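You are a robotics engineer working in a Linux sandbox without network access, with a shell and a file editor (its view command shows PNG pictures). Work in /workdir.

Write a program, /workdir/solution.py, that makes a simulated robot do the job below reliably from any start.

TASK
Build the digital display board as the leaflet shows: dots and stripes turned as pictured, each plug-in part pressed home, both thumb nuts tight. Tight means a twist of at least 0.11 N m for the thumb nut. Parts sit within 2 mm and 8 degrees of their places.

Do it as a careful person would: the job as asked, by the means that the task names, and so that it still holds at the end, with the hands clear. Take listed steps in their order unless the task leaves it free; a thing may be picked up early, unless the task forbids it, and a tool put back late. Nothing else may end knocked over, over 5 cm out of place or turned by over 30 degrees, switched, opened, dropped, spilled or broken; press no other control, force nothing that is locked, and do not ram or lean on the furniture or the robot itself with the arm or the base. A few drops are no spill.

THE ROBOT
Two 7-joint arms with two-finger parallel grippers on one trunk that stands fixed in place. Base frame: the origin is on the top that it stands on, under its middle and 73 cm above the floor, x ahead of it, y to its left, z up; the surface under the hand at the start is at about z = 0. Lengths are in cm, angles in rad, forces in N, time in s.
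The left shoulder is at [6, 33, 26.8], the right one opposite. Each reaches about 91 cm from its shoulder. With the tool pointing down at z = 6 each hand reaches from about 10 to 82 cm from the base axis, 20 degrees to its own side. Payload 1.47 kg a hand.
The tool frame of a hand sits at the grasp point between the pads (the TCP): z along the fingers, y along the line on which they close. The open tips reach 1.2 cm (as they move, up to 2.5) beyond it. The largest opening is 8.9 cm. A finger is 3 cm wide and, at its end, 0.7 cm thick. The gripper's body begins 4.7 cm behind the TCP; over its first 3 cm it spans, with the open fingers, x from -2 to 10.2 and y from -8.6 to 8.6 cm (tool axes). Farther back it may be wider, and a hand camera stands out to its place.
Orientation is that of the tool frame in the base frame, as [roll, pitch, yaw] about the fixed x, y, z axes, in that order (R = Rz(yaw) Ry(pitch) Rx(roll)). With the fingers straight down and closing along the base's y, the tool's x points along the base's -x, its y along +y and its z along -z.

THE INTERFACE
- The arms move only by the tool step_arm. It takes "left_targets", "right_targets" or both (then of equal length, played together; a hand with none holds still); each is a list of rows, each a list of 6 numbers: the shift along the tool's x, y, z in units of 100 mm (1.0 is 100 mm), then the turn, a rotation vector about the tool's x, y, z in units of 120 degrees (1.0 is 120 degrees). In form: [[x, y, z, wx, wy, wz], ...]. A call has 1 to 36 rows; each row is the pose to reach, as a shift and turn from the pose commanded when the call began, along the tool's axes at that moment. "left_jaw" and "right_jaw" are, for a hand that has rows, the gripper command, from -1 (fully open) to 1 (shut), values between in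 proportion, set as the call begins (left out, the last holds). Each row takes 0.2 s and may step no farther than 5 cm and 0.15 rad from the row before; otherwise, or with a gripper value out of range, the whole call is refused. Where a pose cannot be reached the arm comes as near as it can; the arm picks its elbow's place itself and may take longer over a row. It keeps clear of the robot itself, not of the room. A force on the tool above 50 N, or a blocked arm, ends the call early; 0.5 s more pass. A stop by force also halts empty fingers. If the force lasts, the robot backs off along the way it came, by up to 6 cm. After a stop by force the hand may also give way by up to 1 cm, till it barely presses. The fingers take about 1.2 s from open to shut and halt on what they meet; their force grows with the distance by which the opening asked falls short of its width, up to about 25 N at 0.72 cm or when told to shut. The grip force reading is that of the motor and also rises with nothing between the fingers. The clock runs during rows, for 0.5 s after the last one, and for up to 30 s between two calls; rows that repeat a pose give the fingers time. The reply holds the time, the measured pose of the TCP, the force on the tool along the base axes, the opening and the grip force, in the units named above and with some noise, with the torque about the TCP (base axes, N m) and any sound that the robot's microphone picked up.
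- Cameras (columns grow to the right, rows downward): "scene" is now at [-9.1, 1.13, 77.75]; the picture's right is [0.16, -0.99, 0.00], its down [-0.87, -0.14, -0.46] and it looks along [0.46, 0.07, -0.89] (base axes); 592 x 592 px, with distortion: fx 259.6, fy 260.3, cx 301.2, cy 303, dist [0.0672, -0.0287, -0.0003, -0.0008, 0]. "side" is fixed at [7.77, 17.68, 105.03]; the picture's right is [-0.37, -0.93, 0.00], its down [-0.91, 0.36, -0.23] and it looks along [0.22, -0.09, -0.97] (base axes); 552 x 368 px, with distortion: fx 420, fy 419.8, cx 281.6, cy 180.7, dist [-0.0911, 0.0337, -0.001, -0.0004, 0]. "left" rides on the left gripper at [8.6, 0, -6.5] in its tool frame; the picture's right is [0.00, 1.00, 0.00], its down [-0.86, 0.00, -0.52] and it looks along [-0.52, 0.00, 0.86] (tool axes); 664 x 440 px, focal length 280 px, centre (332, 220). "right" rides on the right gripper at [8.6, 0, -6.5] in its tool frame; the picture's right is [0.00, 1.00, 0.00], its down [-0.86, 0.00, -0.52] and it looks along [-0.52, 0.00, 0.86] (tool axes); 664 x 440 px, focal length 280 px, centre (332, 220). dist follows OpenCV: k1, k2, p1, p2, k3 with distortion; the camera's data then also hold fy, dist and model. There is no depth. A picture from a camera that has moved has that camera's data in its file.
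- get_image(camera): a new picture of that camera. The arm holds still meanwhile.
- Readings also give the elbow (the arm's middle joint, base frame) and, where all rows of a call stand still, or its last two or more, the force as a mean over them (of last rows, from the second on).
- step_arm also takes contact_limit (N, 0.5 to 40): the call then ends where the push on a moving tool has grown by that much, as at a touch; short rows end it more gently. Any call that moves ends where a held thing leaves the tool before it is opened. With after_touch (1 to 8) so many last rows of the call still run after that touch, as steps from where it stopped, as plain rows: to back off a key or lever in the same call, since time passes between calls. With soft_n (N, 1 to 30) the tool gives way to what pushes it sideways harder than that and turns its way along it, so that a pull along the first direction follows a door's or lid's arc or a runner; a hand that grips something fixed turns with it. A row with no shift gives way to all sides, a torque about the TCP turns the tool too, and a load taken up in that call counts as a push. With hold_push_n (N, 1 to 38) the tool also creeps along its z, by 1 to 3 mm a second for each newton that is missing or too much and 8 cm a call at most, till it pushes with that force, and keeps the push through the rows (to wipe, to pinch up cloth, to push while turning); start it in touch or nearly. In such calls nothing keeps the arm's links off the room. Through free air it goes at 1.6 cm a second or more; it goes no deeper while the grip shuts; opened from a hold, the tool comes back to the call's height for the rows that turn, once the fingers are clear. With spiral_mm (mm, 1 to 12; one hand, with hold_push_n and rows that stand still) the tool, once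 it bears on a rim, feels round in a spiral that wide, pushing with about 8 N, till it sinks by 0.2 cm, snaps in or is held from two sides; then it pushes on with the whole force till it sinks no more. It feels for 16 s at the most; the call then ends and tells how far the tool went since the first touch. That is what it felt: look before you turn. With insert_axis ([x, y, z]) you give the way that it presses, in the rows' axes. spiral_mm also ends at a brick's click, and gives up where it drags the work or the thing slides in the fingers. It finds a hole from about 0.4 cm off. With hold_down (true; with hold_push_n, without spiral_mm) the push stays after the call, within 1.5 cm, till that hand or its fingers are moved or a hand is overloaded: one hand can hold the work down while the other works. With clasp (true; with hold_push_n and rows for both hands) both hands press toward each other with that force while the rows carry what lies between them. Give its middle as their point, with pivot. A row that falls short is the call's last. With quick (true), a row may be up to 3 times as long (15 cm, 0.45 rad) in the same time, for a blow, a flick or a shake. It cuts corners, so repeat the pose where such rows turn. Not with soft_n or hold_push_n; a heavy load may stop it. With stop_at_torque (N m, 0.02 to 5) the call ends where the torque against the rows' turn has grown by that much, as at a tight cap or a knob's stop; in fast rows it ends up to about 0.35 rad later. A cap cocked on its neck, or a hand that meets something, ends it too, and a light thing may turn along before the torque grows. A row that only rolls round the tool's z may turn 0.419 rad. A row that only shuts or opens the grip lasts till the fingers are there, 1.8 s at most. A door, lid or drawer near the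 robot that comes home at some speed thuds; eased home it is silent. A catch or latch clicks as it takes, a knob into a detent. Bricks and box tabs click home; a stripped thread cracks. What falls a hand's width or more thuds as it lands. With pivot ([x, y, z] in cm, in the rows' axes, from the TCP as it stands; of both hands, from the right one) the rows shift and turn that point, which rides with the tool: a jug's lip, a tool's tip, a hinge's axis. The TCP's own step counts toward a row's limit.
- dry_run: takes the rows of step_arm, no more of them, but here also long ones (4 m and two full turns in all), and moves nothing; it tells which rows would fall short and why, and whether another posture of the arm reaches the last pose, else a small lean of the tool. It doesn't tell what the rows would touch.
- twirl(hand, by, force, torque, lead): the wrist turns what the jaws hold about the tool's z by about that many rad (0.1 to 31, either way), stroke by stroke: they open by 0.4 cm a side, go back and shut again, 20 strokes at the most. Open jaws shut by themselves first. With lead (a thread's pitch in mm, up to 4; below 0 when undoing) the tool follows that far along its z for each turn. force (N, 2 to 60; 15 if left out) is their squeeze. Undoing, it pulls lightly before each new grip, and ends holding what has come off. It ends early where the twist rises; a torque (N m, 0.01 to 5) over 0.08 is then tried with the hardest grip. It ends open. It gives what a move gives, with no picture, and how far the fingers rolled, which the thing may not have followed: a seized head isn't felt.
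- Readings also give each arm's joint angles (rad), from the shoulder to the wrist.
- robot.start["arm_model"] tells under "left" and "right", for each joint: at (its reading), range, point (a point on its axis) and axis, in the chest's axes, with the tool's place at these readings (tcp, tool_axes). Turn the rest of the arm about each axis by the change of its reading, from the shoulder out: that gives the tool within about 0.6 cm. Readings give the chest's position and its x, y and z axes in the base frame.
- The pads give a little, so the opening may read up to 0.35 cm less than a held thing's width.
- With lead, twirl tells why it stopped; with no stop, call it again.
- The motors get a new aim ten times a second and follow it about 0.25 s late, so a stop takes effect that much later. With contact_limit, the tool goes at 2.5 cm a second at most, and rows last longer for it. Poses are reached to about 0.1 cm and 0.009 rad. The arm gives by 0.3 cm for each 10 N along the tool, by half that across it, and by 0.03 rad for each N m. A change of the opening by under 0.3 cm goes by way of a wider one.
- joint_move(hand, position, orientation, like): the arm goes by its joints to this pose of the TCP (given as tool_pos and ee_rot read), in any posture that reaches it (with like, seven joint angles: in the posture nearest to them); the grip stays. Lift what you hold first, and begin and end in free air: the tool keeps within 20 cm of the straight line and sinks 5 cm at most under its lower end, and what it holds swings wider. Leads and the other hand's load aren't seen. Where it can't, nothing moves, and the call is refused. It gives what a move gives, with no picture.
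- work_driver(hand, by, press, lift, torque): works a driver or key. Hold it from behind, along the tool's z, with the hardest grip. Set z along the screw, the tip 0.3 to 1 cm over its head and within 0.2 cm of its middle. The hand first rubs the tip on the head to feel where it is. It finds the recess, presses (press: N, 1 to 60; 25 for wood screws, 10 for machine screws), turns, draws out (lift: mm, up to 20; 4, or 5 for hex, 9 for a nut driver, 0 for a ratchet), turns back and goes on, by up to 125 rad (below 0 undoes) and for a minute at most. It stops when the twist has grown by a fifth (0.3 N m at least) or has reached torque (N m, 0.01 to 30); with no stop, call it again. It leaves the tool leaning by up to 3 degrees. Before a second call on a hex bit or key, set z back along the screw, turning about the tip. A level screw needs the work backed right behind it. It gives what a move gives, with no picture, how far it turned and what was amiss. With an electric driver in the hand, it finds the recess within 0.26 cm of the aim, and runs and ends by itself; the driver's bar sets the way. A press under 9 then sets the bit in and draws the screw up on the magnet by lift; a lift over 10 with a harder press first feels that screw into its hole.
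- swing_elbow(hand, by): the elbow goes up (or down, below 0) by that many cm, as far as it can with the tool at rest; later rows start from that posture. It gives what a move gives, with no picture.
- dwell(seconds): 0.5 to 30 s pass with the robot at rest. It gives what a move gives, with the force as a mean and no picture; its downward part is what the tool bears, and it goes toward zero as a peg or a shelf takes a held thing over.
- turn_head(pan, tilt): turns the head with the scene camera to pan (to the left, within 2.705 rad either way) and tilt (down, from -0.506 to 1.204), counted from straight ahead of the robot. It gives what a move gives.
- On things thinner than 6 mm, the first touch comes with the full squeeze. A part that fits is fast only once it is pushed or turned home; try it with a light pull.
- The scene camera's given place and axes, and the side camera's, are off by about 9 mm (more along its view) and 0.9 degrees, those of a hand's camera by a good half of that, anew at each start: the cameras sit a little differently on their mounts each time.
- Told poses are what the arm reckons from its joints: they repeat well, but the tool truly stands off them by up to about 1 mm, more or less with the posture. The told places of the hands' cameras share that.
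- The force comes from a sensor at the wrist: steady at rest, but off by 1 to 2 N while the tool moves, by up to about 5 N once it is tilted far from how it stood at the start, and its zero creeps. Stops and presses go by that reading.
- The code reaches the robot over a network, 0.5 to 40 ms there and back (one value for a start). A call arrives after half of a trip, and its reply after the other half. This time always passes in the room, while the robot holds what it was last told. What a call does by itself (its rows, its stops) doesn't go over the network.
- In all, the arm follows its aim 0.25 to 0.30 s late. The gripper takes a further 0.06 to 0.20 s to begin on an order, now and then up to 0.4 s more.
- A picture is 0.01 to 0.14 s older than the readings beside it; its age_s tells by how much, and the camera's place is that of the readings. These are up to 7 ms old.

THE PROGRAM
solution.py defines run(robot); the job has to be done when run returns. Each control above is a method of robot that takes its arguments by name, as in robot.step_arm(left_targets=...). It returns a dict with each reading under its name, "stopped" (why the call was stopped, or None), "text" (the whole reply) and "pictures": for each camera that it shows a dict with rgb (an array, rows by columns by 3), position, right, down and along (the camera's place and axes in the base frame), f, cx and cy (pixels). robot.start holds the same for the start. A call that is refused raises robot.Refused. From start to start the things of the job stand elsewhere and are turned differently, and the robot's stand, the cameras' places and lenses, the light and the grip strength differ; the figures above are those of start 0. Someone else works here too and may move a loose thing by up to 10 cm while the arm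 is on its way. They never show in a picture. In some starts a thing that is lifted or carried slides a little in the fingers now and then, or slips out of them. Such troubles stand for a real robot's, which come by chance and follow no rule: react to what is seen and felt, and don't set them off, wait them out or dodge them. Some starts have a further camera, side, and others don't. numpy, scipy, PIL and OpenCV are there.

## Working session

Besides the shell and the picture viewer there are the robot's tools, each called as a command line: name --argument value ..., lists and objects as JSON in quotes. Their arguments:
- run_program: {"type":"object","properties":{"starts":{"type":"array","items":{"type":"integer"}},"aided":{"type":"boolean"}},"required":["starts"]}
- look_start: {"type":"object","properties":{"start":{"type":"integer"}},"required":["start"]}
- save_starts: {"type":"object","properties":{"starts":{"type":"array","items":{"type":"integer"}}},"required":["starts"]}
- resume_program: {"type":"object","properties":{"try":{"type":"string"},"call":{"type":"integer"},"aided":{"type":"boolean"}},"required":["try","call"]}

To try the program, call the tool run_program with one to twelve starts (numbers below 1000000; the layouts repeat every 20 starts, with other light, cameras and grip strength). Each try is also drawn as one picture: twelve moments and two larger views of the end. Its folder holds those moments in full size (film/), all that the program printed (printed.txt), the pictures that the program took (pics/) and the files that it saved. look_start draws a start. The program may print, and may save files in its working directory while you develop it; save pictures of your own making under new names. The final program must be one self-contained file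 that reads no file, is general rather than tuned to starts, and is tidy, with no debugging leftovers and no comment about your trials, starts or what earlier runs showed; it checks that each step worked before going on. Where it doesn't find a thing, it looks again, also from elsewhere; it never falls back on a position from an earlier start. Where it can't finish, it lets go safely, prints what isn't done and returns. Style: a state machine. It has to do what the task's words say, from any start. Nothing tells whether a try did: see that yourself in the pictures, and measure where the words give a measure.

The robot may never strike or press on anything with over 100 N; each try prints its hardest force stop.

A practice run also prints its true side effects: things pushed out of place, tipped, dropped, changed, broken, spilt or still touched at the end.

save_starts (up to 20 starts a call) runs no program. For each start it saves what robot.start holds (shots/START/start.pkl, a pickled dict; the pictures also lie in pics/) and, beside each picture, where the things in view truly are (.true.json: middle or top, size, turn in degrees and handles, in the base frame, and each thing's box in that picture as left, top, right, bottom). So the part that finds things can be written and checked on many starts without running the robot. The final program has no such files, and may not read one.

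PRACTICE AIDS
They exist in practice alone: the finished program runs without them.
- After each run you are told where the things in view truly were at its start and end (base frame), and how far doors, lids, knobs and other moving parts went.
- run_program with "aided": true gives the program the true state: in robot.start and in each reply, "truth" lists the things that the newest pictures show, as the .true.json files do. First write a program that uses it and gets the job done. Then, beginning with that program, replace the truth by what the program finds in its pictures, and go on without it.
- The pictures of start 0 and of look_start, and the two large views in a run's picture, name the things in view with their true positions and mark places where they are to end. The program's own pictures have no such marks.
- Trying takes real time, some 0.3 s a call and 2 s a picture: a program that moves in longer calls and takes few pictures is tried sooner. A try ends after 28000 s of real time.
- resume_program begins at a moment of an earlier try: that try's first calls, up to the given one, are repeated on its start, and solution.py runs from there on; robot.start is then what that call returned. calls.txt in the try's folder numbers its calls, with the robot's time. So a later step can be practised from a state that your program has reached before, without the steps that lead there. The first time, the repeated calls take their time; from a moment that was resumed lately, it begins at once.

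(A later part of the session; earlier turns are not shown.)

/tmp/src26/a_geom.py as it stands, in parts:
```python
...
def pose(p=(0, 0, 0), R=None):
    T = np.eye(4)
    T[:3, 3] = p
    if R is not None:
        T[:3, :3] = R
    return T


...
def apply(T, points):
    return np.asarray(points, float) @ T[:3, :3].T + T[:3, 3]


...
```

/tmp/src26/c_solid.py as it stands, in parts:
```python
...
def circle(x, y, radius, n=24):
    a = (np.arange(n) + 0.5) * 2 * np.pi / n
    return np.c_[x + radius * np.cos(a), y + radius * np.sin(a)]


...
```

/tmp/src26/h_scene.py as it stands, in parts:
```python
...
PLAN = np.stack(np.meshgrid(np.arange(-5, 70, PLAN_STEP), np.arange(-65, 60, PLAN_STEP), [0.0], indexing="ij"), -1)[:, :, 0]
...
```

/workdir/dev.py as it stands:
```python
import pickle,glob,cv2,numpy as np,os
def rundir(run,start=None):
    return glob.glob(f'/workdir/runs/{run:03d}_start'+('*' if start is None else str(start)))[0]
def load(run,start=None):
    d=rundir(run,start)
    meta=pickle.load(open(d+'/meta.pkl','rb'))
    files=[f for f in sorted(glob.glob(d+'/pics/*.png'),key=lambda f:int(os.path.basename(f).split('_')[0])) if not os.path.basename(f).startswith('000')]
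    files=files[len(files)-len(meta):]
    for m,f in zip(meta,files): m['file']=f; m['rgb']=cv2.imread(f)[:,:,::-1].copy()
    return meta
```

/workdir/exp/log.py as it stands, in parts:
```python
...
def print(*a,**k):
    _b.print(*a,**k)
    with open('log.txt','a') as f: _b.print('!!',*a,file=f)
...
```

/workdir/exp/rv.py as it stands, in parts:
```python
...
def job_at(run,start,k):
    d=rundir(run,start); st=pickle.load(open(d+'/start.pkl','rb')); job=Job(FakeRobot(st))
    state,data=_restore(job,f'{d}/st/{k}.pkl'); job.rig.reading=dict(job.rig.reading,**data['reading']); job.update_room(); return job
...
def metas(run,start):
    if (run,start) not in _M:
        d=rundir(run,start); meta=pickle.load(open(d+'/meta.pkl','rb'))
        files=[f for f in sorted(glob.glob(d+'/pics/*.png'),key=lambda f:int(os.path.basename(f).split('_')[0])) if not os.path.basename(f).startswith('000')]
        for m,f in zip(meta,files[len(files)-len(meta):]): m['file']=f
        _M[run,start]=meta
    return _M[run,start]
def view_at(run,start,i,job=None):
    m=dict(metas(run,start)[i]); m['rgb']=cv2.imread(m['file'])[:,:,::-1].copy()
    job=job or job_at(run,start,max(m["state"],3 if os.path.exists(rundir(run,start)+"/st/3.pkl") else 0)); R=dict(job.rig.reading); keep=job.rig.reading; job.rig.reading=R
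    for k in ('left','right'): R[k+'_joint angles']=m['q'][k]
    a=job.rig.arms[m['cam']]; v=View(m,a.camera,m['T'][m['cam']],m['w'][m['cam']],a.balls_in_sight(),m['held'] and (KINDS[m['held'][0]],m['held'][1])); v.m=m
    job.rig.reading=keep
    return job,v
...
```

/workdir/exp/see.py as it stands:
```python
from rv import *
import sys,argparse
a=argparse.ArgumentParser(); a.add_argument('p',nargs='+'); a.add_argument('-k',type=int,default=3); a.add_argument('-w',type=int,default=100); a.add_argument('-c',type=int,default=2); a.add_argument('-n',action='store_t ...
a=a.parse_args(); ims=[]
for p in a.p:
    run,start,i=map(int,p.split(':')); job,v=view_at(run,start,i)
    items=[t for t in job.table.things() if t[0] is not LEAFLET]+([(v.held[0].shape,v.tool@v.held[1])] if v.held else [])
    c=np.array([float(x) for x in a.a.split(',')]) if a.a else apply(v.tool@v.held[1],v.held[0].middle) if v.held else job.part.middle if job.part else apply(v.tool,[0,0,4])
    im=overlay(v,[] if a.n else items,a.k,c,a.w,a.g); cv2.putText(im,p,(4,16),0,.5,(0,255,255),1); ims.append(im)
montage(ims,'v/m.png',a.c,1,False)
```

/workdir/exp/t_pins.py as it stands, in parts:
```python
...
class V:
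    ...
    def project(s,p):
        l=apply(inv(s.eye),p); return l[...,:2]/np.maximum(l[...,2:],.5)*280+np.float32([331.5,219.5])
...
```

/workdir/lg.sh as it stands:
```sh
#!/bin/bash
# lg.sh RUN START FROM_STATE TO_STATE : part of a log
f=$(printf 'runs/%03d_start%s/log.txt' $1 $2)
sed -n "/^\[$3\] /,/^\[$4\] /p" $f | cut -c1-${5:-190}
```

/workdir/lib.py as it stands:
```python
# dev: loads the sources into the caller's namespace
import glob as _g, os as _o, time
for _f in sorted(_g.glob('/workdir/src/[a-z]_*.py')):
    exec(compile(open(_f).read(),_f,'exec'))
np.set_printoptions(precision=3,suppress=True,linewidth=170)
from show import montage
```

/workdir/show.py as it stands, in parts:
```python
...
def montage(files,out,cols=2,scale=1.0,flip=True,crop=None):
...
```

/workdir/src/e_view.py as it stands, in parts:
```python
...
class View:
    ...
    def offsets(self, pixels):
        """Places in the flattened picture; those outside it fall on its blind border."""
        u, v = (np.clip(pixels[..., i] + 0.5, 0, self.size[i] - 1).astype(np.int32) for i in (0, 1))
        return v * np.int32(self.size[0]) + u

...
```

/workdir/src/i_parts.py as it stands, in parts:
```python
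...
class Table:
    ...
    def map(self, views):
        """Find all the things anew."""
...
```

```bash
cd /workdir; ./lg.sh 29 63 130 141 | cut -c1-200; grep -n '^\[' runs/029_start63/log.txt | sed -n '105,125p' | cut -c1-150
```

```text
[130] call 641 INSPECT red cap 
   #642 1109 st l13 jaw=-1.0 p=[38.76,9.43,7.26] F=[0.4,0.6,0.7] w=8.87  stops so far: 3
   #643 pic 132 left e=[ 0.06 -0.02 -0.04] [-3  0  2]
   #644 1111 st l4  p=[46.46,13.97,7.29] F=[0.5,0.4,0.9] w=8.87  stops so far: 3
   #645 pic 133 left e=[-0.03  0.02 -0.01] [-3  0  2]
  . review red cap -> red cap [45.32  6.89  0.46] up 1.00 yaw 1 m 3.1 s 0.61 l 0 moved [-0.07  0.04  0.  ]
[131] call 645 PLAN red cap 
[132] call 645 PICK red cap left cost 2.4 w 1.3 gap 0.45 166/0/0 > 90/0/0 seats=True at [45.3  6.9  0. ]
   #646 1112 st l2  p=[46.48,14.0,10.98] F=[0.7,0.7,1.1] w=8.87  stops so far: 3
   #647 1114 jo l0 dq=0.01 p=[46.03,10.59,10.38] F=[0.3,0.6,1.2] w=8.87  stops so far: 3
   #648 1116 jo l0 dq=0.03 p=[45.76,6.72,11.05] F=[0.6,0.7,1.0] w=8.87  stops so far: 3
   #649 1119 st l4 jaw=0.51 p=[45.75,6.79,7.39] F=[0.5,0.6,1.0] w=2.21  stops so far: 3
   #650 1120 st l6 lim=6 p=[45.77,6.77,4.92] F=[1.0,0.5,1.1] w=2.21  stops so far: 3
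   #651 1122 st l3  p=[45.78,6.76,4.94] F=[0.7,0.5,1.1] w=2.21  stops so far: 3
   #652 pic 134 left e=[ 0.07 -0.04  0.02] [ 2  1 -2]
  . track [ 0.14 -0.09  0.  ] m 3.6 s 0.86
   #653 1124 st l9 lim=4 p=[45.83,6.74,2.78] F=[0.5,0.5,1.4] w=2.21  stops so far: 3
   #654 1125 st l2 jaw=1.0 p=[45.83,6.73,2.78] F=[0.8,0.6,0.9] w=1.29  stops so far: 3
   #655 1127 st l6  p=[45.8,6.76,5.26] F=[0.7,0.4,0.9] w=1.29  stops so far: 3
[133] call 655 SEAT red cap 
   #656 1132 st l23  p=[36.02,-5.17,11.07] F=[0.7,1.2,0.9] w=1.29  stops so far: 3
   #657 1137 st l18  p=[28.64,-14.21,7.7] F=[0.5,0.5,1.0] w=1.29  stops so far: 3
   #658 1138 st l5 lim=6 p=[28.62,-14.26,5.86] F=[0.6,0.7,1.1] w=1.29  stops so far: 3
   #659 pic 135 left e=[-0.04 -0.04  0.01] [-2  4  1]
   #660 1140 st l6  p=[28.68,-14.38,5.57] F=[0.6,0.6,1.0] w=1.29  stops so far: 3
   #661 1143 st l17 lim=9.0 p=[28.72,-14.4,5.3] F=[0.9,0.5,1.9] w=1.29 row 12: touch stops so far: 3
  . push 0.5 False
   #662 1159 st l2 n=17 mm=4 axi=[2.7090165731083342e-18,5.0360917057322956e-18,1.0] p=[29.02,-15.04,4.67] F=[0.8,0.9,2.6] w=1.29 row 2: it sank and bears again, or is held from two sides th
  . spiral -0.13 [ 0.35 -0.7 ] False
   #663 1161 st l6  p=[29.02,-15.06,5.19] F=[0.5,1.0,0.4] w=1.29  stops so far: 3
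  . load 0.6
!! red cap: the part does not go in
[134] call 663 RECOVER red cap 
[135] call 663 SET_DOWN red cap 
   #664 1166 st l22  p=[18.8,-7.71,7.58] F=[0.4,0.7,0.7] w=1.29  stops so far: 3
   #665 1168 st l9 lim=6 p=[18.8,-7.74,4.0] F=[0.8,0.8,0.7] w=1.29  stops so far: 3
   #666 1174 st l25 lim=2 p=[18.73,-7.7,2.72] F=[0.9,1.0,1.1] w=1.29 row 23: touch stops so far: 3
   #667 1175 st l2 jaw=0.51 p=[18.73,-7.7,2.72] F=[1.0,1.0,1.0] w=2.18  stops so far: 3
   #668 1176 st l5  p=[18.75,-7.78,5.22] F=[0.9,1.0,0.7] w=2.18  stops so far: 3
[136] call 668 CHOOSE red cap 
[137] call 668 INSPECT red cap 
   #669 1179 st l7 jaw=-1.0 p=[11.88,-7.25,7.35] F=[0.5,0.8,0.6] w=8.87  stops so far: 3
   #670 pic 136 left e=[ 0.02 -0.03 -0.02] [-3  3 -2]
   #671 1180 st l4  p=[18.25,-0.79,7.4] F=[0.8,0.8,1.0] w=8.87  stops so far: 3
   #672 pic 137 left e=[0.03 0.07 0.03] [-4 -3  0]
  . review red cap -> red cap [18.97 -7.98  0.46] up 1.00 yaw -4 m 3.2 s 0.59 l 0 moved [-0.03  0.02 -0.  ]
[138] call 672 PLAN red cap 
[139] call 672 PICK red cap left cost 2.4 w 1.3 gap 0.45 131/0/0 > 90/0/0 seats=True at [19. -8. -0.]
   #673 1186 st l23 jaw=0.51 p=[19.07,-7.43,10.98] F=[0.6,0.7,0.6] w=2.21  stops so far: 3
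   #674 1188 st l6 jaw=0.51 p=[19.28,-8.29,7.33] F=[0.5,0.9,0.8] w=2.21  stops so far: 3
   #675 1190 st l6 lim=6 p=[19.27,-8.27,4.95] F=[0.5,1.0,0.8] w=2.21  stops so far: 3
   #676 1191 st l3  p=[19.27,-8.3,4.84] F=[0.6,0.7,1.0] w=2.21  stops so far: 3
   #677 pic 138 left e=[ 0.04 -0.02 -0.08] [ 7 -1  3]
  . track [ 0.11 -0.08  0.  ] m 3.0 s 0.94
   #678 1194 st l9 lim=4 p=[19.26,-8.29,2.9] F=[0.6,0.7,0.5] w=2.21  stops so far: 3
   #679 1195 st l2 jaw=1.0 p=[19.27,-8.28,2.9] F=[0.6,0.9,0.9] w=1.19  stops so far: 3
   #680 1197 st l7  p=[19.26,-8.28,5.33] F=[0.6,1.1,0.5] w=1.19  stops so far: 3
[140] call 680 SEAT red cap 
   #681 1202 st l23  p=[23.95,-11.34,11.0] F=[0.9,1.0,0.6] w=1.19  stops so far: 3
   #682 1208 st l23  p=[28.57,-14.31,7.76] F=[0.9,1.0,0.7] w=1.19  stops so far: 3
   #683 1209 st l5 lim=6 p=[28.6,-14.31,5.98] F=[0.8,0.9,0.8] w=1.19  stops so far: 3
   #684 pic 139 left e=[-0.07  0.01  0.07] [-3  6  0]
   #685 1211 st l6  p=[28.69,-14.29,5.6] F=[0.9,0.9,0.8] w=1.19  stops so far: 3
   #686 1213 st l17 lim=9.0 p=[28.72,-14.34,5.46] F=[0.9,0.5,2.0] w=1.19 row 9: touch stops so far: 3
  . push 0.6 False
   #687 1223 st l2 n=17 mm=4 axi=[3.126738730059407e-18,5.888544358477314e-18,1.0] p=[29.06,-14.91,4.87] F=[0.7,1.1,3.0] w=1.19 row 2: it sank and bears again, or is held from two sides the 
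  . spiral 0.01 [ 0.39 -0.66] False
   #688 1225 st l6  p=[29.09,-14.9,5.38] F=[0.8,0.8,0.8] w=1.19  stops so far: 3
  . load 0.0
!! red cap: the part does not go in
[141] call 688 RECOVER red cap 
705:[104] call 534 CHOOSE buzzer 
706:[105] call 534 INSPECT relay 
715:[106] call 541 PLAN relay 
716:[107] call 541 PICK relay left cost 0.8 w 1.9 gap 0.45 119/15/0 > 0/15/0 seats=True at [22.9 26.4  0. ]
725:[108] call 548 SEAT relay 
736:[109] call 556 VERIFY relay 
738:[110] call 557 CHOOSE relay 
739:[111] call 557 INSPECT fuse 
750:[112] call 566 PLAN fuse 
751:[113] call 566 PICK fuse right cost 6.7 w 0.6 gap 0.45 76/37/-15 > -90/38/0 seats=True at [ 19.9 -34.4   2. ]
762:[114] call 575 SEAT fuse 
775:[115] call 586 VERIFY fuse 
777:[116] call 587 CHOOSE fuse 
778:[117] call 587 INSPECT cell 
790:[118] call 597 PLAN cell 
791:[119] call 597 PICK cell right cost 2.5 w 0.3 gap 0.45 86/30/-0 > -90/0/0 seats=True at [ 19.4 -40.9   1.9]
806:[120] call 610 SEAT cell 
819:[121] call 621 VERIFY cell 
822:[122] call 622 CHOOSE cell 
823:[123] call 622 INSPECT red cap 
832:[124] call 629 PLAN red cap 
```

```bash
cd /workdir; ./py exp/see.py 29:63:132 29:63:133 29:63:134 29:63:135 29:63:136 29:63:139 -w 50 -k 4 -c 3 -n
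```

```text
(no output)
```

View /workdir/v/m.png

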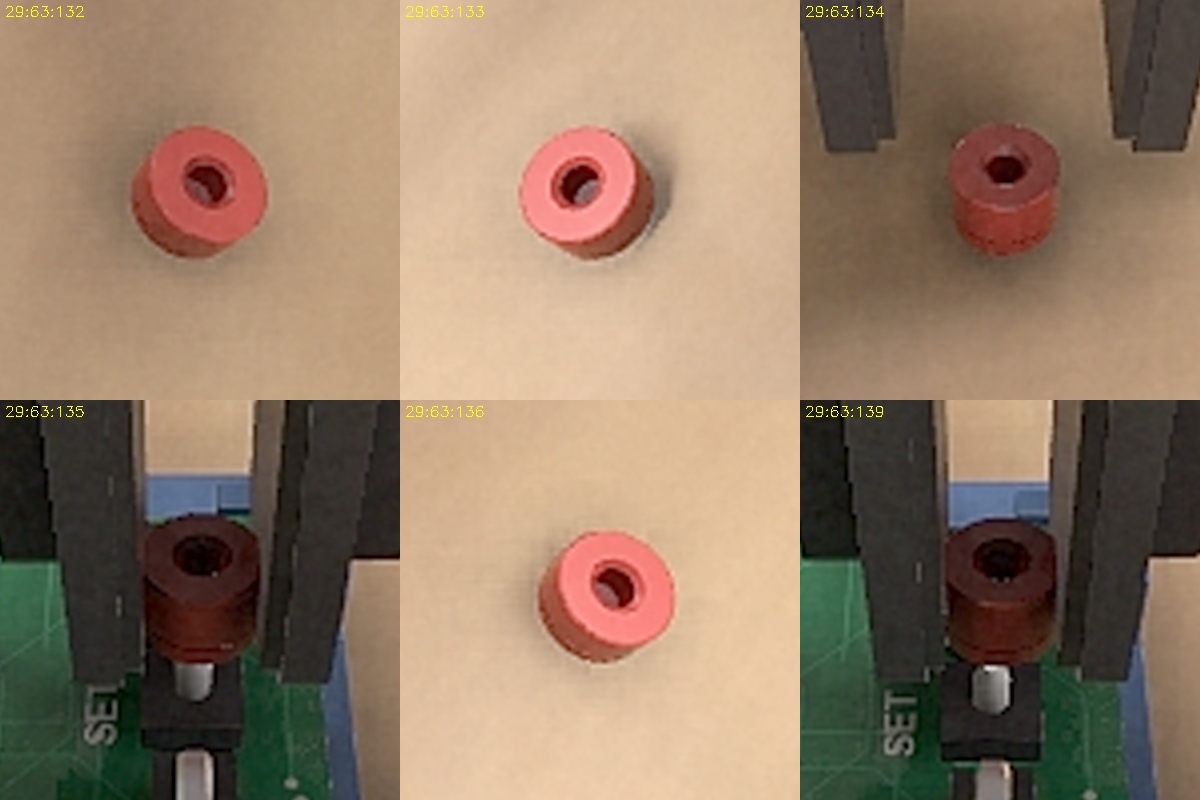

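```bash
cd /workdir; cat src/f_fit.py; cat exp/data.py | head -60
```

```text
# ----------------------------------------------------------------------------
# Fitting shapes to pictures
# ----------------------------------------------------------------------------

RANDOM = np.random.default_rng(0)


def nudged(T, centre, moves):
    """The pose T after each of the moves: a shift and a rotation vector about the centre, in base axes."""
    moves = np.atleast_2d(moves)
    turns = Rotation.from_rotvec(moves[:, 3:]).as_matrix()
    poses = np.tile(np.eye(4), (len(moves), 1, 1))
    poses[:, :3, :3] = turns @ T[:3, :3]
    poses[:, :3, 3] = turns @ (T[:3, 3] - centre) + centre + moves[:, :3]
    return poses


def likeness(views, shape, poses, step, shaded=False):
    """How much better than the ground behind it the shape explains the pictures at each pose, and its area in them.

    With `shaded`, faces that the shape itself hides are left out; that is slower.
    """
    points, areas, paints = shape.skin(step)
    poses = np.reshape(poses, (-1, 4, 4))
    score, area, whole = np.zeros((3, len(poses)))
    batch = 1 + 60000 // len(points)
    for some in (slice(i, i + batch) for i in range(0, len(poses), batch)):
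        looks = look_of(paints, poses[some, 2, :3] @ unit(areas).T) * (BLIND + 1)
        for view in views:
            local = (inv(view.eye) @ poses[some]).astype(np.float32)
            seen = points @ local[:, :3, :3].transpose(0, 2, 1) + local[:, None, :3, 3]
            eyes = -np.einsum("nab,na->nb", local[:, :3, :3], local[:, :3, 3])
            weight = np.maximum(0, eyes @ areas.T - np.sum(areas * points, 1)) * view.camera.focal ** 2 / np.maximum(seen[..., 2], 3) ** 3
            if shaded:
                weight *= [~shape.hides(points, eye) for eye in eyes]
            at = view.offsets(view.pixels(seen))
            bins = view.bins.ravel()[at]
            score[some] += np.sum(weight * (view.ground.ravel()[at] - COSTS.ravel()[looks + bins]), 1)
            area[some] += np.sum(weight * (bins != BLIND), 1)
            whole[some] += weight.sum(1)
    return score, np.maximum(area, whole / 2)


def climb(score, T, centre, play, rounds=8, tries=100):
    """The best pose near T, found by drawing poses ever closer round the best ones so far."""
    mean, cover = np.zeros(6), play.T @ play
    for _ in range(rounds):
        moves = np.vstack([mean, RANDOM.multivariate_normal(mean, cover, tries)])
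        best = moves[np.argsort(-score(nudged(T, centre, moves)))[:tries // 8]]
        cover = 0.3 * cover + 0.7 * (best - mean).T @ (best - mean) / len(best)
        mean = best.mean(0)
    return nudged(T, centre, mean)[0]


class Outline:
    """The edges of a shape as they are found in a picture, within `reach` pixels of where its pose puts them."""

    def __init__(self, view, shape, T, reach, others=(), among=None, with_print=False):
        self.view = view
        points, steps, one, two, paints, printed = shape.edges
        eye = apply(inv(T), view.eye[:3, 3])
        first, second = np.sum(one * (eye - points), 1) > 0, np.sum(two * (eye - points), 1) > 0
        keep = ((first ^ second) | (first & second & (paints[:, 0] != paints[:, 1]))) & (~printed | (with_print or reach < 2.5))
        keep &= among(points) if among else view.sees(apply(T, points))
        for blocker, place, grow in [(shape, T, -0.005), *[(*other, 0.08) for other in others]]:
            keep[keep] = ~blocker.hides(apply(inv(place) @ T, points[keep]), apply(inv(place), view.eye[:3, 3]), grow)
        self.points = points[keep]
        self.pixels = view.project(apply(T, self.points))
        along = view.project(apply(T, self.points + steps[keep])) - self.pixels
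        self.normals = unit(along)[:, ::-1] * [1, -1]
        self.lengths = np.minimum(np.linalg.norm(along, axis=1), 4)
        self.weights, self.slopes = self.lengths, np.zeros((0, 1))
        if keep.any():
            self._search(unit(along), reach)

    def _search(self, along, reach):
        across = np.arange(-reach - 1, reach + 1.1, 0.5)
        line = self.pixels[:, None] + across[:, None] * self.normals[:, None]
        lines = [(line + k * along[:, None]).astype(np.float32) for k in (-1, 0, 1)]
        profile = sum(cv2.remap(self.view.smooth, places, None, cv2.INTER_LINEAR).astype(np.float32) for places in lines)
        slope = self.slopes = np.linalg.norm(profile[:, 2:] - profile[:, :-2], axis=2) / (profile[:, 1:-1].mean((1, 2)) + 90)[:, None]
        peaks = slope[:, 1:-1] * (slope[:, 1:-1] >= np.maximum(slope[:, 2:], slope[:, :-2]))
        i = (peaks * np.exp(-0.5 * (across[2:-2] / reach) ** 2)).argmax(1)
        rows = np.arange(len(i))
        before, top, after = (slope[rows, i + k] for k in range(3))
        offset = across[2 + i] + np.clip(0.25 * (before - after) / np.minimum(before - 2 * top + after, -1e-6), -0.5, 0.5)
        self.pixels = self.pixels + offset[:, None] * self.normals
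        self.weights = self.lengths * np.clip((peaks[rows, i] - 0.03) / 0.08, 0, 1)

    def misses(self, T):
        return np.sum((self.view.project(apply(T, self.points)) - self.pixels) * self.normals, 1)


def share_found(outlines, poses):
    found = sum(outline.weights @ np.exp(-outline.misses(T) ** 2) for outline, T in zip(outlines, poses))
    return found / (sum(outline.lengths.sum() for outline in outlines) + 1e-6)


def descend(misses, weights, spread, scale, guess=0):
    """The values, each about zero within its spread, that make the misses least. Misses over `scale` count little."""
    spread = np.asarray(spread, float)
    guess = guess + np.zeros(len(spread))
    start = misses(guess)
    slopes = np.stack([(misses(guess + 1e-3 * row) - start) / 1e-3 for row in np.diag(spread)], 1)
    x = guess / spread
    start = start - slopes @ x
    for _ in range(5):
        trust = 0.1 * weights / (scale ** 2 + (start + slopes @ x) ** 2)
        x = -np.linalg.solve((slopes.T * trust) @ slopes + np.eye(len(x)), (slopes.T * trust) @ start)
    return x * spread


def snug(views, shape, T, play, reaches=(3, 2, 1.5), others=(), among=None):
    """The pose near T at which the edges fit best, and the share of the edges that are found there."""
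    start, centre, x = T, apply(T, shape.centre), 0
    for reach in reaches:
        outlines = [Outline(view, shape, T, reach, others, among) for view in views]

        def misses(values):
            moved = nudged(start, centre, values @ play)[0]
            return np.concatenate([outline.misses(moved) for outline in outlines])

        x = descend(misses, np.concatenate([outline.weights for outline in outlines]), np.ones(len(play)), reach / 4, x)
        T = nudged(start, centre, x @ play)[0]
    return T, share_found(outlines, [T] * len(outlines))


def lined_up(views, shape, T, span, others=()):
    """The pose T shifted over the table, by up to the span, to where the most of its edges lie on edges in the pictures."""
    shifts = np.stack(np.meshgrid(*[np.linspace(-span, span, 25)] * 2), -1).reshape(-1, 2)
    scores = np.zeros(len(shifts))
    for view in views:
        outline = Outline(view, shape, T, 16, others, with_print=True)
        rates = np.array([outline.misses(shifted(T, 0.1 * axis)) - outline.misses(T) for axis in (X, Y)]) / 0.1
        plain = np.clip((outline.slopes - 0.03) / 0.15, 0, 1)
        at = np.clip(np.round(2 * shifts @ rates + (plain.shape[1] - 1) / 2), 0, plain.shape[1] - 1).astype(int)
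        scores += plain[np.arange(len(plain)), at] @ outline.lengths
    return shifted(T, np.r_[shifts[scores.argmax()], 0])


def level(shift, turn):
    """The play of a thing that stays flat on the table: each row is a likely move, as `nudged` takes it."""
    return np.diag([shift, shift, 0, 0, 0, turn])[[0, 1, 5]]


def free(shift, turn):
    return np.diag([shift] * 3 + [turn] * 3)


def difference(a, b):
    """The shift and the rotation vector that lead from the pose b to a, in base axes."""
    return np.r_[a[:3, 3] - b[:3, 3], rotvec(a[:3, :3] @ b[:3, :3].T)]


def calibrate(camera, views, board):
    """Find how the camera truly sits, from pictures that show the fingers and the board with the hand turned different ways.

    Returns the board's pose, and the least share of edges found on the board or the fingers.
    """
    sightings, shares = [], []
    for view in views:
        T = climb(lambda poses: likeness([view], BOARD, poses, 0.5)[0], board, board[:3, 3], level(1.2, 0.04))
        T = climb(lambda poses: likeness([view], BOARD, poses, 0.4)[0], T, T[:3, 3], np.diag([0.2, 0.2, 0.5, 0.015, 0.015, 0.01]), 6, 60)
        T, share = snug([view], BOARD, T, free(0.3, 0.02), (5, 3, 2, 1.5))
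        sightings.append(inv(view.eye) @ T)
        shares.append(share)
    fingers = [Shape(finger_solids(view.opening), 0.08) for view in views]
    spread = np.r_[free(0.4, 0.006).diagonal(), 1, 1, 0.04]
    x = np.zeros(len(spread))
    for reach in (0, 9, 6, 4, 2.5, 1.5, 1.5):
        outlines = [Outline(view, shape, view.tool, reach, among=lambda p: p[:, 2] > fingertip(view.opening) - 2.8)
                    for view, shape in zip(views, fingers) if reach]

        def misses(values):
            camera.error, place = twist(values[:6]), board @ twist(np.r_[values[6:8], 0, 0, 0, values[8]])
            apart = [difference(view.eye @ T, place) / free(0.05, 0.002).diagonal() * (reach + 1) / 12 for view, T in zip(views, sightings)]
            return np.concatenate(apart + [outline.misses(outline.view.tool) for outline in outlines])

        weights = np.concatenate([np.full(6 * len(views), 90)] + [outline.weights / 3 for outline in outlines])
        x = descend(misses, weights, spread, (reach + 1) / 4 if reach else 3, x)
        misses(x)
    for view in views:
        view.develop()
    return board @ twist(np.r_[x[6:8], 0, 0, 0, x[8]]), min(np.median(shares), share_found(outlines, [view.tool for view in views]))
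from lib import *
from dev import *
cv2.setNumThreads(1)
RUN={s:14 if s in (0,13) else 15 if s<10 else 16 for s in range(20)}
class FakeRig:
    def __init__(s,st):
        s.reading=dict(st); s.room=s.busy=s.relief=None; s.arms={n:Arm(s,n) for n in ('left','right')}
def views_of(run,start,tags=None,rig=None):
    st=pickle.load(open(rundir(run,start)+'/start.pkl','rb')); rig=rig or FakeRig(st); V=[]
    for m in load(run,start):
        if tags and not any(t in m['tag'] for t in tags): continue
        for k in ('left','right'): rig.reading[k+'_joint angles']=m['q'][k]
        a=rig.arms[m['cam']]; v=View(m,a.camera,m['T'][m['cam']],m['w'][m['cam']],a.balls_in_sight()); v.tag,v.cam,v.truth,v.T=m['tag'],m['cam'],m['truth'],m['T'][m['cam']]; V.append(v)
    return rig,st,V
def overlay(v,items,k=1,centre=None,half=None,gain=.8,mask=False):
    im=cv2.resize(v.rgb[:,:,::-1],None,fx=k,fy=k,interpolation=cv2.INTER_CUBIC); im=(255*(im/255)**gain).astype('u1')
    if mask: im[cv2.resize(v.blocked.astype('u1'),None,fx=k,fy=k,interpolation=0)>0,0]=160
    for sh,T in items:
        o=Outline(v,sh,T,1.5)
        for u in v.project(apply(T,o.points)): cv2.circle(im,tuple(int(round(x)) for x in (u+0.5)*k-0.5),0,(255,255,0),-1)
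    if half: im=cv2.getRectSubPix(im,(2*half*k,2*half*k),tuple(float(x) for x in (v.project(np.array(centre,float))+.5)*k))
    return im[::-1,::-1].copy()
def err6(E): return np.r_[E[:3,3],np.degrees(rotvec(E[:3,:3]))]
def calibrated(s,tags=None):
    cal=pickle.load(open('/workdir/exp/cal.pkl','rb'))[s]
    st=pickle.load(open(rundir(RUN[s],s)+'/start.pkl','rb')); rig=FakeRig(st)
    for n,a in rig.arms.items(): a.camera.error=cal[n][0]
    rig,st,V=views_of(RUN[s],s,tags,rig)
    B=pose((cal['left'][1][:3,3]+cal['right'][1][:3,3])/2,rot(Z,-90))
    return rig,st,V,B
def all_truth(V):
    out={}
    for v in V:
        for t in v.truth or []: out[(t['name'],tuple(np.round(t['centre'],0)))]=t
    return list(out.values())
```

```bash
cd /workdir; grep -h 'review.*-> \(red\|yellow\) cap' runs/02[4-9]*/log.txt | grep -o 'up [-0-9.]*' | sort | uniq -c | sort -k1 -n -r | head -20; cat ed.py; cat py
```

```text
     59 up 1.00
      1 up 0.85
def edit(p,*pairs):
    p='/workdir/'+p; s=open(p).read()
    for a,b in pairs:
        assert s.count(a)>=1,(p,a)
        s=s.replace(a,b)
    open(p,'w').write(s)
def cut(p,a,b,new=''):
    """replace from a up to (not including) b"""
    p='/workdir/'+p; s=open(p).read(); i=s.index(a); j=s.index(b,i) if b else len(s)
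    open(p,'w').write(s[:i]+new+s[j:])
#!/bin/bash
cd /workdir; PYTHONPATH=/workdir:/workdir/exp:$PYTHONPATH exec python3 "$@"
```

```bash
cd /workdir; cat > exp/t_mouth.py <<'E'
from rv import *
import re
def hollow(views, part):
    up = part.pose[:3, 2] * np.sign(part.pose[2, 2])
    end = pose(part.middle + part.kind.half[2] * up, part.pose[:3, :3])
    inner, rim = (apply(end, np.c_[np.vstack([circle(0, 0, r, 12) for r in radii]), np.zeros(12 * len(radii))]) for radii in ((0.05, 0.11, 0.17), (0.42,)))
    out=[]
    for view in views:
        shade = np.log(view.smooth[..., 0].ravel() + 15.0)
        out.append(np.median(shade[view.offsets(view.project(rim))]) - np.quantile(shade[view.offsets(view.project(inner))], 0.2))
    return out
for d in sorted(glob.glob('runs/02[4-9]_*')):
    run,start=map(int,re.findall(r'\d+',d))
    L=open(d+'/log.txt').read()
    for m in re.finditer(r'^\[(\d+)\] call \d+ PLAN (red|yellow) cap',L,re.M):
        k=int(m[1]); job=job_at(run,start,k)
        ids=[i for i,x in enumerate(metas(run,start)) if x['state']==k-1]
        V=[view_at(run,start,i,job)[1] for i in ids]
        print(run,start,k,job.part.kind.name,round(job.part.pose[2,2],2),np.round(hollow(V,job.part),2))
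E
./py exp/t_mouth.py 2>&1 | tail -70 | column -c 200
```

```text
bash: column: command not found
```

```bash
cd /workdir; grep -n '^\[\|^!!\|^  \. \(push\|spiral\|review\|track\|load\)' runs/029_start69/log.txt | sed -n '/red cap/,$p' | cut -d: -f2- | head -40 | cut -c1-170
```

```text
[168] call 768 INSPECT red cap 
  . review red cap -> red cap [ 42.12 -20.89   0.46] up 1.00 yaw -4 m 3.8 s 0.94 l 0 moved [-0.   -0.04  0.  ]
[169] call 772 PLAN red cap 
[170] call 772 PICK red cap left cost 2.4 w 1.3 gap 0.45 86/0/0 > 90/0/0 seats=True at [ 42.1 -20.9   0. ]
  . track [-0.03 -0.02  0.  ] m 3.6 s 0.88
[171] call 779 SEAT red cap 
!! red cap: the part slipped out of the fingers
[172] call 783 RECOVER red cap 
[173] call 786 CHOOSE red cap 
[174] call 786 SEARCH red cap 
[175] call 794 CHOOSE red cap 
[176] call 794 SEARCH red cap 
!! red cap: no red cap is in sight
[177] call 794 RECOVER red cap 
[178] call 794 CHOOSE red cap 
[179] call 794 SEARCH red cap 
[180] call 794 SURVEY red cap 
[181] call 828 CHOOSE red cap 
[182] call 828 SEARCH red cap 
!! red cap: no red cap is in sight
[183] call 828 RECOVER red cap 
[184] call 828 CHOOSE red cap 
[185] call 828 SEARCH red cap 
[186] call 828 SURVEY red cap 
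[187] call 857 CHOOSE red cap 
[188] call 857 SEARCH red cap 
!! red cap: no red cap is in sight
[189] call 857 RECOVER red cap 
[190] call 857 CHOOSE red cap 
[191] call 857 SEARCH red cap 
[192] call 857 SURVEY red cap 
[193] call 889 CHOOSE red cap 
[194] call 889 SEARCH red cap 
!! red cap: no red cap is in sight
[195] call 889 RECOVER red cap 
[196] call 889 CHOOSE red cap 
[197] call 889 SEARCH red cap 
[198] call 889 SURVEY red cap 
[199] call 920 CHOOSE red cap 
[200] call 920 SEARCH red cap 
```

```bash
cd /workdir; ./py exp/t_mouth.py 2>&1 | sed 's/ cap//' | paste - - - 
```

```text
24 30 54 red 1.0 [-0.09 -0.02]	24 30 60 yellow 1.0 [ 0.   -0.01]	24 33 51 red 1.0 [ 0.   -0.03]
24 33 57 yellow 1.0 [-0.01 -0.  ]	24 34 70 red 1.0 [0.01 0.02]	24 34 76 yellow 1.0 [-0.01 -0.02]
24 34 90 yellow 1.0 [-0.   -0.03]	24 34 95 yellow 1.0 [-0.02  0.03]	26 120 148 red 1.0 [-0.02 -0.01]
26 120 154 yellow 1.0 [ 0.03 -0.03]	26 41 206 red 1.0 [-0.02 -0.03]	26 41 212 yellow 1.0 [ 0.01 -0.03]
26 48 116 red 1.0 [-0.04 -0.01]	26 48 122 yellow 1.0 [-0.01 -0.01]	26 51 109 red 1.0 [ 0.01 -0.02]
26 51 115 yellow 1.0 [-0.03 -0.02]	29 63 124 red 1.0 [1.25 0.96]	29 63 131 red 1.0 [1.05 1.4 ]
29 63 138 red 1.0 [1.28 1.25]	29 63 145 red 1.0 [1.24 1.23]	29 63 152 red 1.0 [1.23 1.29]
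29 63 159 red 1.0 [1.28 1.3 ]	29 63 166 red 0.85 [1.23 1.15]	29 63 173 red 1.0 [1.12 1.32]
29 63 180 red 1.0 [1.3 1.2]	29 63 187 red 1.0 [1.28 1.28]	29 63 194 red 1.0 [1.27 1.25]
29 63 201 red 1.0 [1.24 1.28]	29 63 208 red 1.0 [1.32 1.32]	29 63 215 red 1.0 [1.21 1.22]
29 63 222 red 1.0 [1.25 1.2 ]	29 63 229 red 1.0 [1.27 1.28]	29 64 137 red 1.0 [ 0.02 -0.03]
29 64 143 yellow 1.0 [-0.   -0.03]	29 64 150 yellow 1.0 [0.04 0.01]	29 65 106 red 1.0 [0.01 0.03]
29 65 112 yellow 1.0 [-0.02  0.02]	29 66 104 red 1.0 [-0.02  0.01]	29 66 111 yellow 1.0 [ 0.02 -0.01]
29 69 169 red 1.0 [ 0.03 -0.05]	29 70 122 red 1.0 [-0.03 -0.01]	29 70 128 yellow 1.0 [ 0.   -0.01]
29 73 120 red 1.0 [ 0.01 -0.02]	29 73 126 yellow 1.0 [-0.   -0.01]	29 74 124 red 1.0 [-0.02 -0.02]
29 74 130 yellow 1.0 [ 0.04 -0.01]	29 75 130 red 1.0 [-0.01 -0.04]	29 75 136 yellow 1.0 [-0.02 -0.02]
29 79 108 red 1.0 [-0. -0.]	29 79 114 yellow 1.0 [-0.02 -0.03]	
```

```bash
cd /workdir; ./lg.sh 29 69 170 176 | cut -c1-220; ls runs/029_start69/ runs/029_start69/film
```

```text
[170] call 772 PICK red cap left cost 2.4 w 1.3 gap 0.45 86/0/0 > 90/0/0 seats=True at [ 42.1 -20.9   0. ]
   #773 1362 st l3 jaw=0.51 p=[42.09,-21.28,7.44] F=[0.7,0.6,0.1] w=2.19  
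   #774 1364 st l6 lim=6 p=[42.05,-21.27,4.84] F=[0.4,0.4,-0.1] w=2.19  
   #775 1365 st l3  p=[42.05,-21.28,4.87] F=[0.3,0.5,0.0] w=2.19  
   #776 pic 155 left e=[-0.04  0.01 -0.05] [-2 -3 -2]
  . track [-0.03 -0.02  0.  ] m 3.6 s 0.88
   #777 1368 st l10 lim=4 p=[42.06,-21.29,2.79] F=[0.4,0.5,0.0] w=2.19  
   #778 1369 st l2 jaw=1.0 p=[42.06,-21.29,2.79] F=[0.3,0.6,0.1] w=1.27  
   #779 1371 st l7  p=[42.07,-21.31,5.27] F=[0.6,0.9,-0.1] w=1.27  
[171] call 779 SEAT red cap 
   #780 1374 st l11  p=[23.71,-9.19,7.76] F=[0.4,0.6,0.1] w=0.97  
   #781 1375 st l5 lim=6 p=[23.7,-9.23,5.98] F=[0.4,0.6,-0.1] w=0.97  
   #782 pic 156 left e=[0.04 0.04 0.11] [ 3  4 -5]
   #783 1377 st l6  p=[23.75,-9.26,5.65] F=[0.2,0.5,-0.1] w=0.92  
!! red cap: the part slipped out of the fingers
[172] call 783 RECOVER red cap 
   #784 1378 st l2 jaw=0.69 p=[23.75,-9.26,5.65] F=[0.4,0.6,-0.2] w=1.35  
   #785 1380 st l4  p=[23.74,-9.23,7.1] F=[0.4,0.4,-0.2] w=1.35  
   #786 1381 st l2  p=[23.62,-9.15,10.97] F=[0.3,0.5,-0.1] w=1.35  
[173] call 786 CHOOSE red cap 
[174] call 786 SEARCH red cap 
   #787 1383 jo l0 dq=0.02 p=[36.69,14.71,21.46] F=[0.5,0.7,-0.2] w=1.35  
   #788 1385 jo l0 dq=0.01 p=[29.9,35.27,25.92] F=[0.2,0.8,-0.2] w=1.35  
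   #789 1388 jo r0 dq=0.03 p=[30.53,-23.58,18.96] F=[0.1,0.3,0.5] w=8.88  
   #790 1389 jo r0 dq=0.02 p=[17.59,-10.94,11.82] F=[0.3,1.1,1.3] w=8.88  
   #791 1392 st r3 jaw=1.0 p=[17.58,-10.91,11.85] F=[0.1,0.6,1.1] w=0.0  
   #792 pic 157 right e=[-0.04  0.01  0.01] [-1 -2 -2]
   #793 1393 st r4  p=[22.18,-3.18,11.81] F=[0.6,0.5,1.2] w=0.0  
   #794 pic 158 right e=[ 0.06 -0.05 -0.03] [0 3 3]
[175] call 794 CHOOSE red cap 
[176] call 794 SEARCH red cap 
runs/029_start69/:
calls.txt
film
film.png
log.txt
meta.pkl
pics
printed.txt
solution.py
st
start.pkl

runs/029_start69/film:
00_0s.png
01_52s.png
02_94s.png
03_174s.png
04_270s.png
05_373s.png
06_580s.png
07_756s.png
08_940s.png
09_1162s.png
10_1358s.png
11_1607s.png
```

```bash
cd /workdir; ./py exp/see.py 29:69:156 29:69:157 29:69:158 29:69:165 -w 110 -k 3 -c 2 -n -a 23.7,-9.2,3
```

```text
(no output)
```

View /workdir/v/m.png

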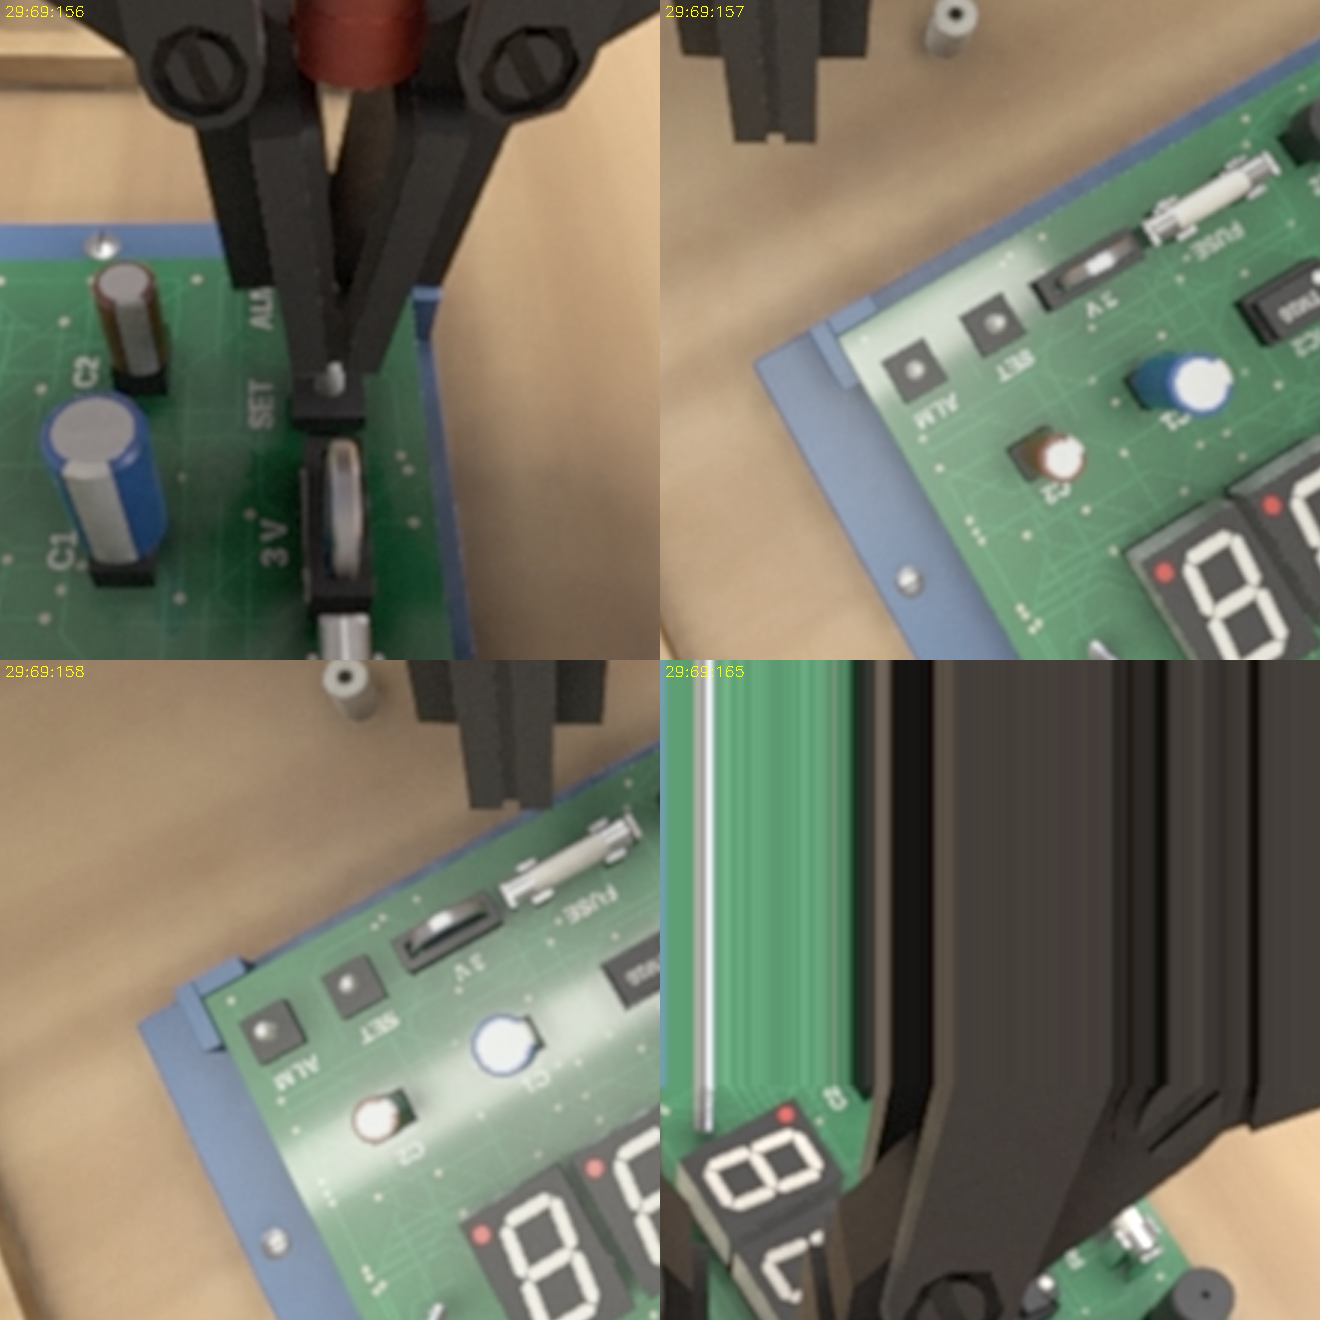

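```bash
cd /workdir; cat > /tmp/a.py <<'E'
from rv import *
M=metas(29,69)
ids=[i for i,m in enumerate(M) if m['cam']=='left' and i>=155]
print(ids[:12],[round(M[i]['w']['left'],2) for i in ids[:12]])
ims=[cv2.imread(M[i]['file'])[::-1,::-1].copy() for i in ids[:3]+ids[-1:]]
montage(ims,'v/m.png',2,1,False)
E
./py /tmp/a.py; tail -5 runs/029_start69/log.txt | cut -c1-200; grep -n 'l[0-9]* jaw' runs/029_start69/log.txt | tail -12 | cut -c1-140
```

```text
[155, 156, 165, 166, 167, 168, 169, 170, 171, 172, 173, 174] [2.19, 0.97, 1.27, 1.27, 1.27, 1.27, 1.27, 1.27, 1.27, 1.27, 1.27, 1.27]
[202] call 920 FINISH red cap 
!! Not done: red cap, yellow cap, left spacer, right spacer, pane, left nut, right nut
   #921 1605 jo r0 dq=0.04 p=[32.36,-23.16,21.6] F=[-0.4,0.6,0.3] w=0.0  
   #922 1607 jo r0 dq=0.02 p=[29.93,-42.03,26.06] F=[1.1,0.9,0.8] w=0.0  
cpu {'FIND_BOARD': 0, 'CALIBRATE': 8, 'SURVEY': 55, 'CHOOSE': 15, 'INSPECT': 30, 'PLAN': 30, 'PICK': 5, 'SEARCH': 6, 'SEAT': 3, 'VERIFY': 1, 'RECOVER': 0, 'SET_DOWN': 1, 'SHOW': 6, 'PRESS': 1, 'FINISH
1172:   #878 1534 st l3 jaw=1.0 p=[37.1,1.95,12.56] F=[1.3,1.7,0.0] w=1.24  
1174:   #880 1536 st l6 jaw=1.0 p=[37.07,16.9,12.57] F=[1.4,1.7,-0.1] w=1.24  
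1176:   #882 1538 st l6 jaw=1.0 p=[37.02,31.99,12.55] F=[1.3,1.6,0.0] w=1.24  
1178:   #884 1540 st l9 jaw=1.0 p=[20.1,31.91,12.61] F=[1.0,1.1,-0.8] w=1.24  
1180:   #886 1542 st l6 jaw=1.0 p=[17.65,16.22,12.56] F=[1.2,1.7,-0.3] w=1.24  
1182:   #888 1544 st l6 jaw=1.0 p=[17.61,1.32,12.51] F=[1.1,1.4,-0.3] w=1.24  
1191:   #890 1554 st l8 jaw=1.0 p=[40.39,0.45,12.48] F=[1.0,1.4,-0.4] w=1.24  
1193:   #892 1556 st l6 jaw=1.0 p=[40.36,15.46,12.54] F=[1.3,1.5,-0.2] w=1.24  
1195:   #894 1558 st l6 jaw=1.0 p=[40.3,30.45,12.59] F=[1.3,1.4,-0.4] w=1.24  
1197:   #896 1560 st l7 jaw=1.0 p=[20.77,31.12,12.52] F=[1.1,1.1,-0.4] w=1.24  
1199:   #898 1562 st l6 jaw=1.0 p=[18.32,15.45,12.55] F=[1.2,1.2,-0.3] w=1.24  
1201:   #900 1564 st l6 jaw=1.0 p=[18.41,0.45,12.61] F=[1.3,1.6,0.0] w=1.24  
```

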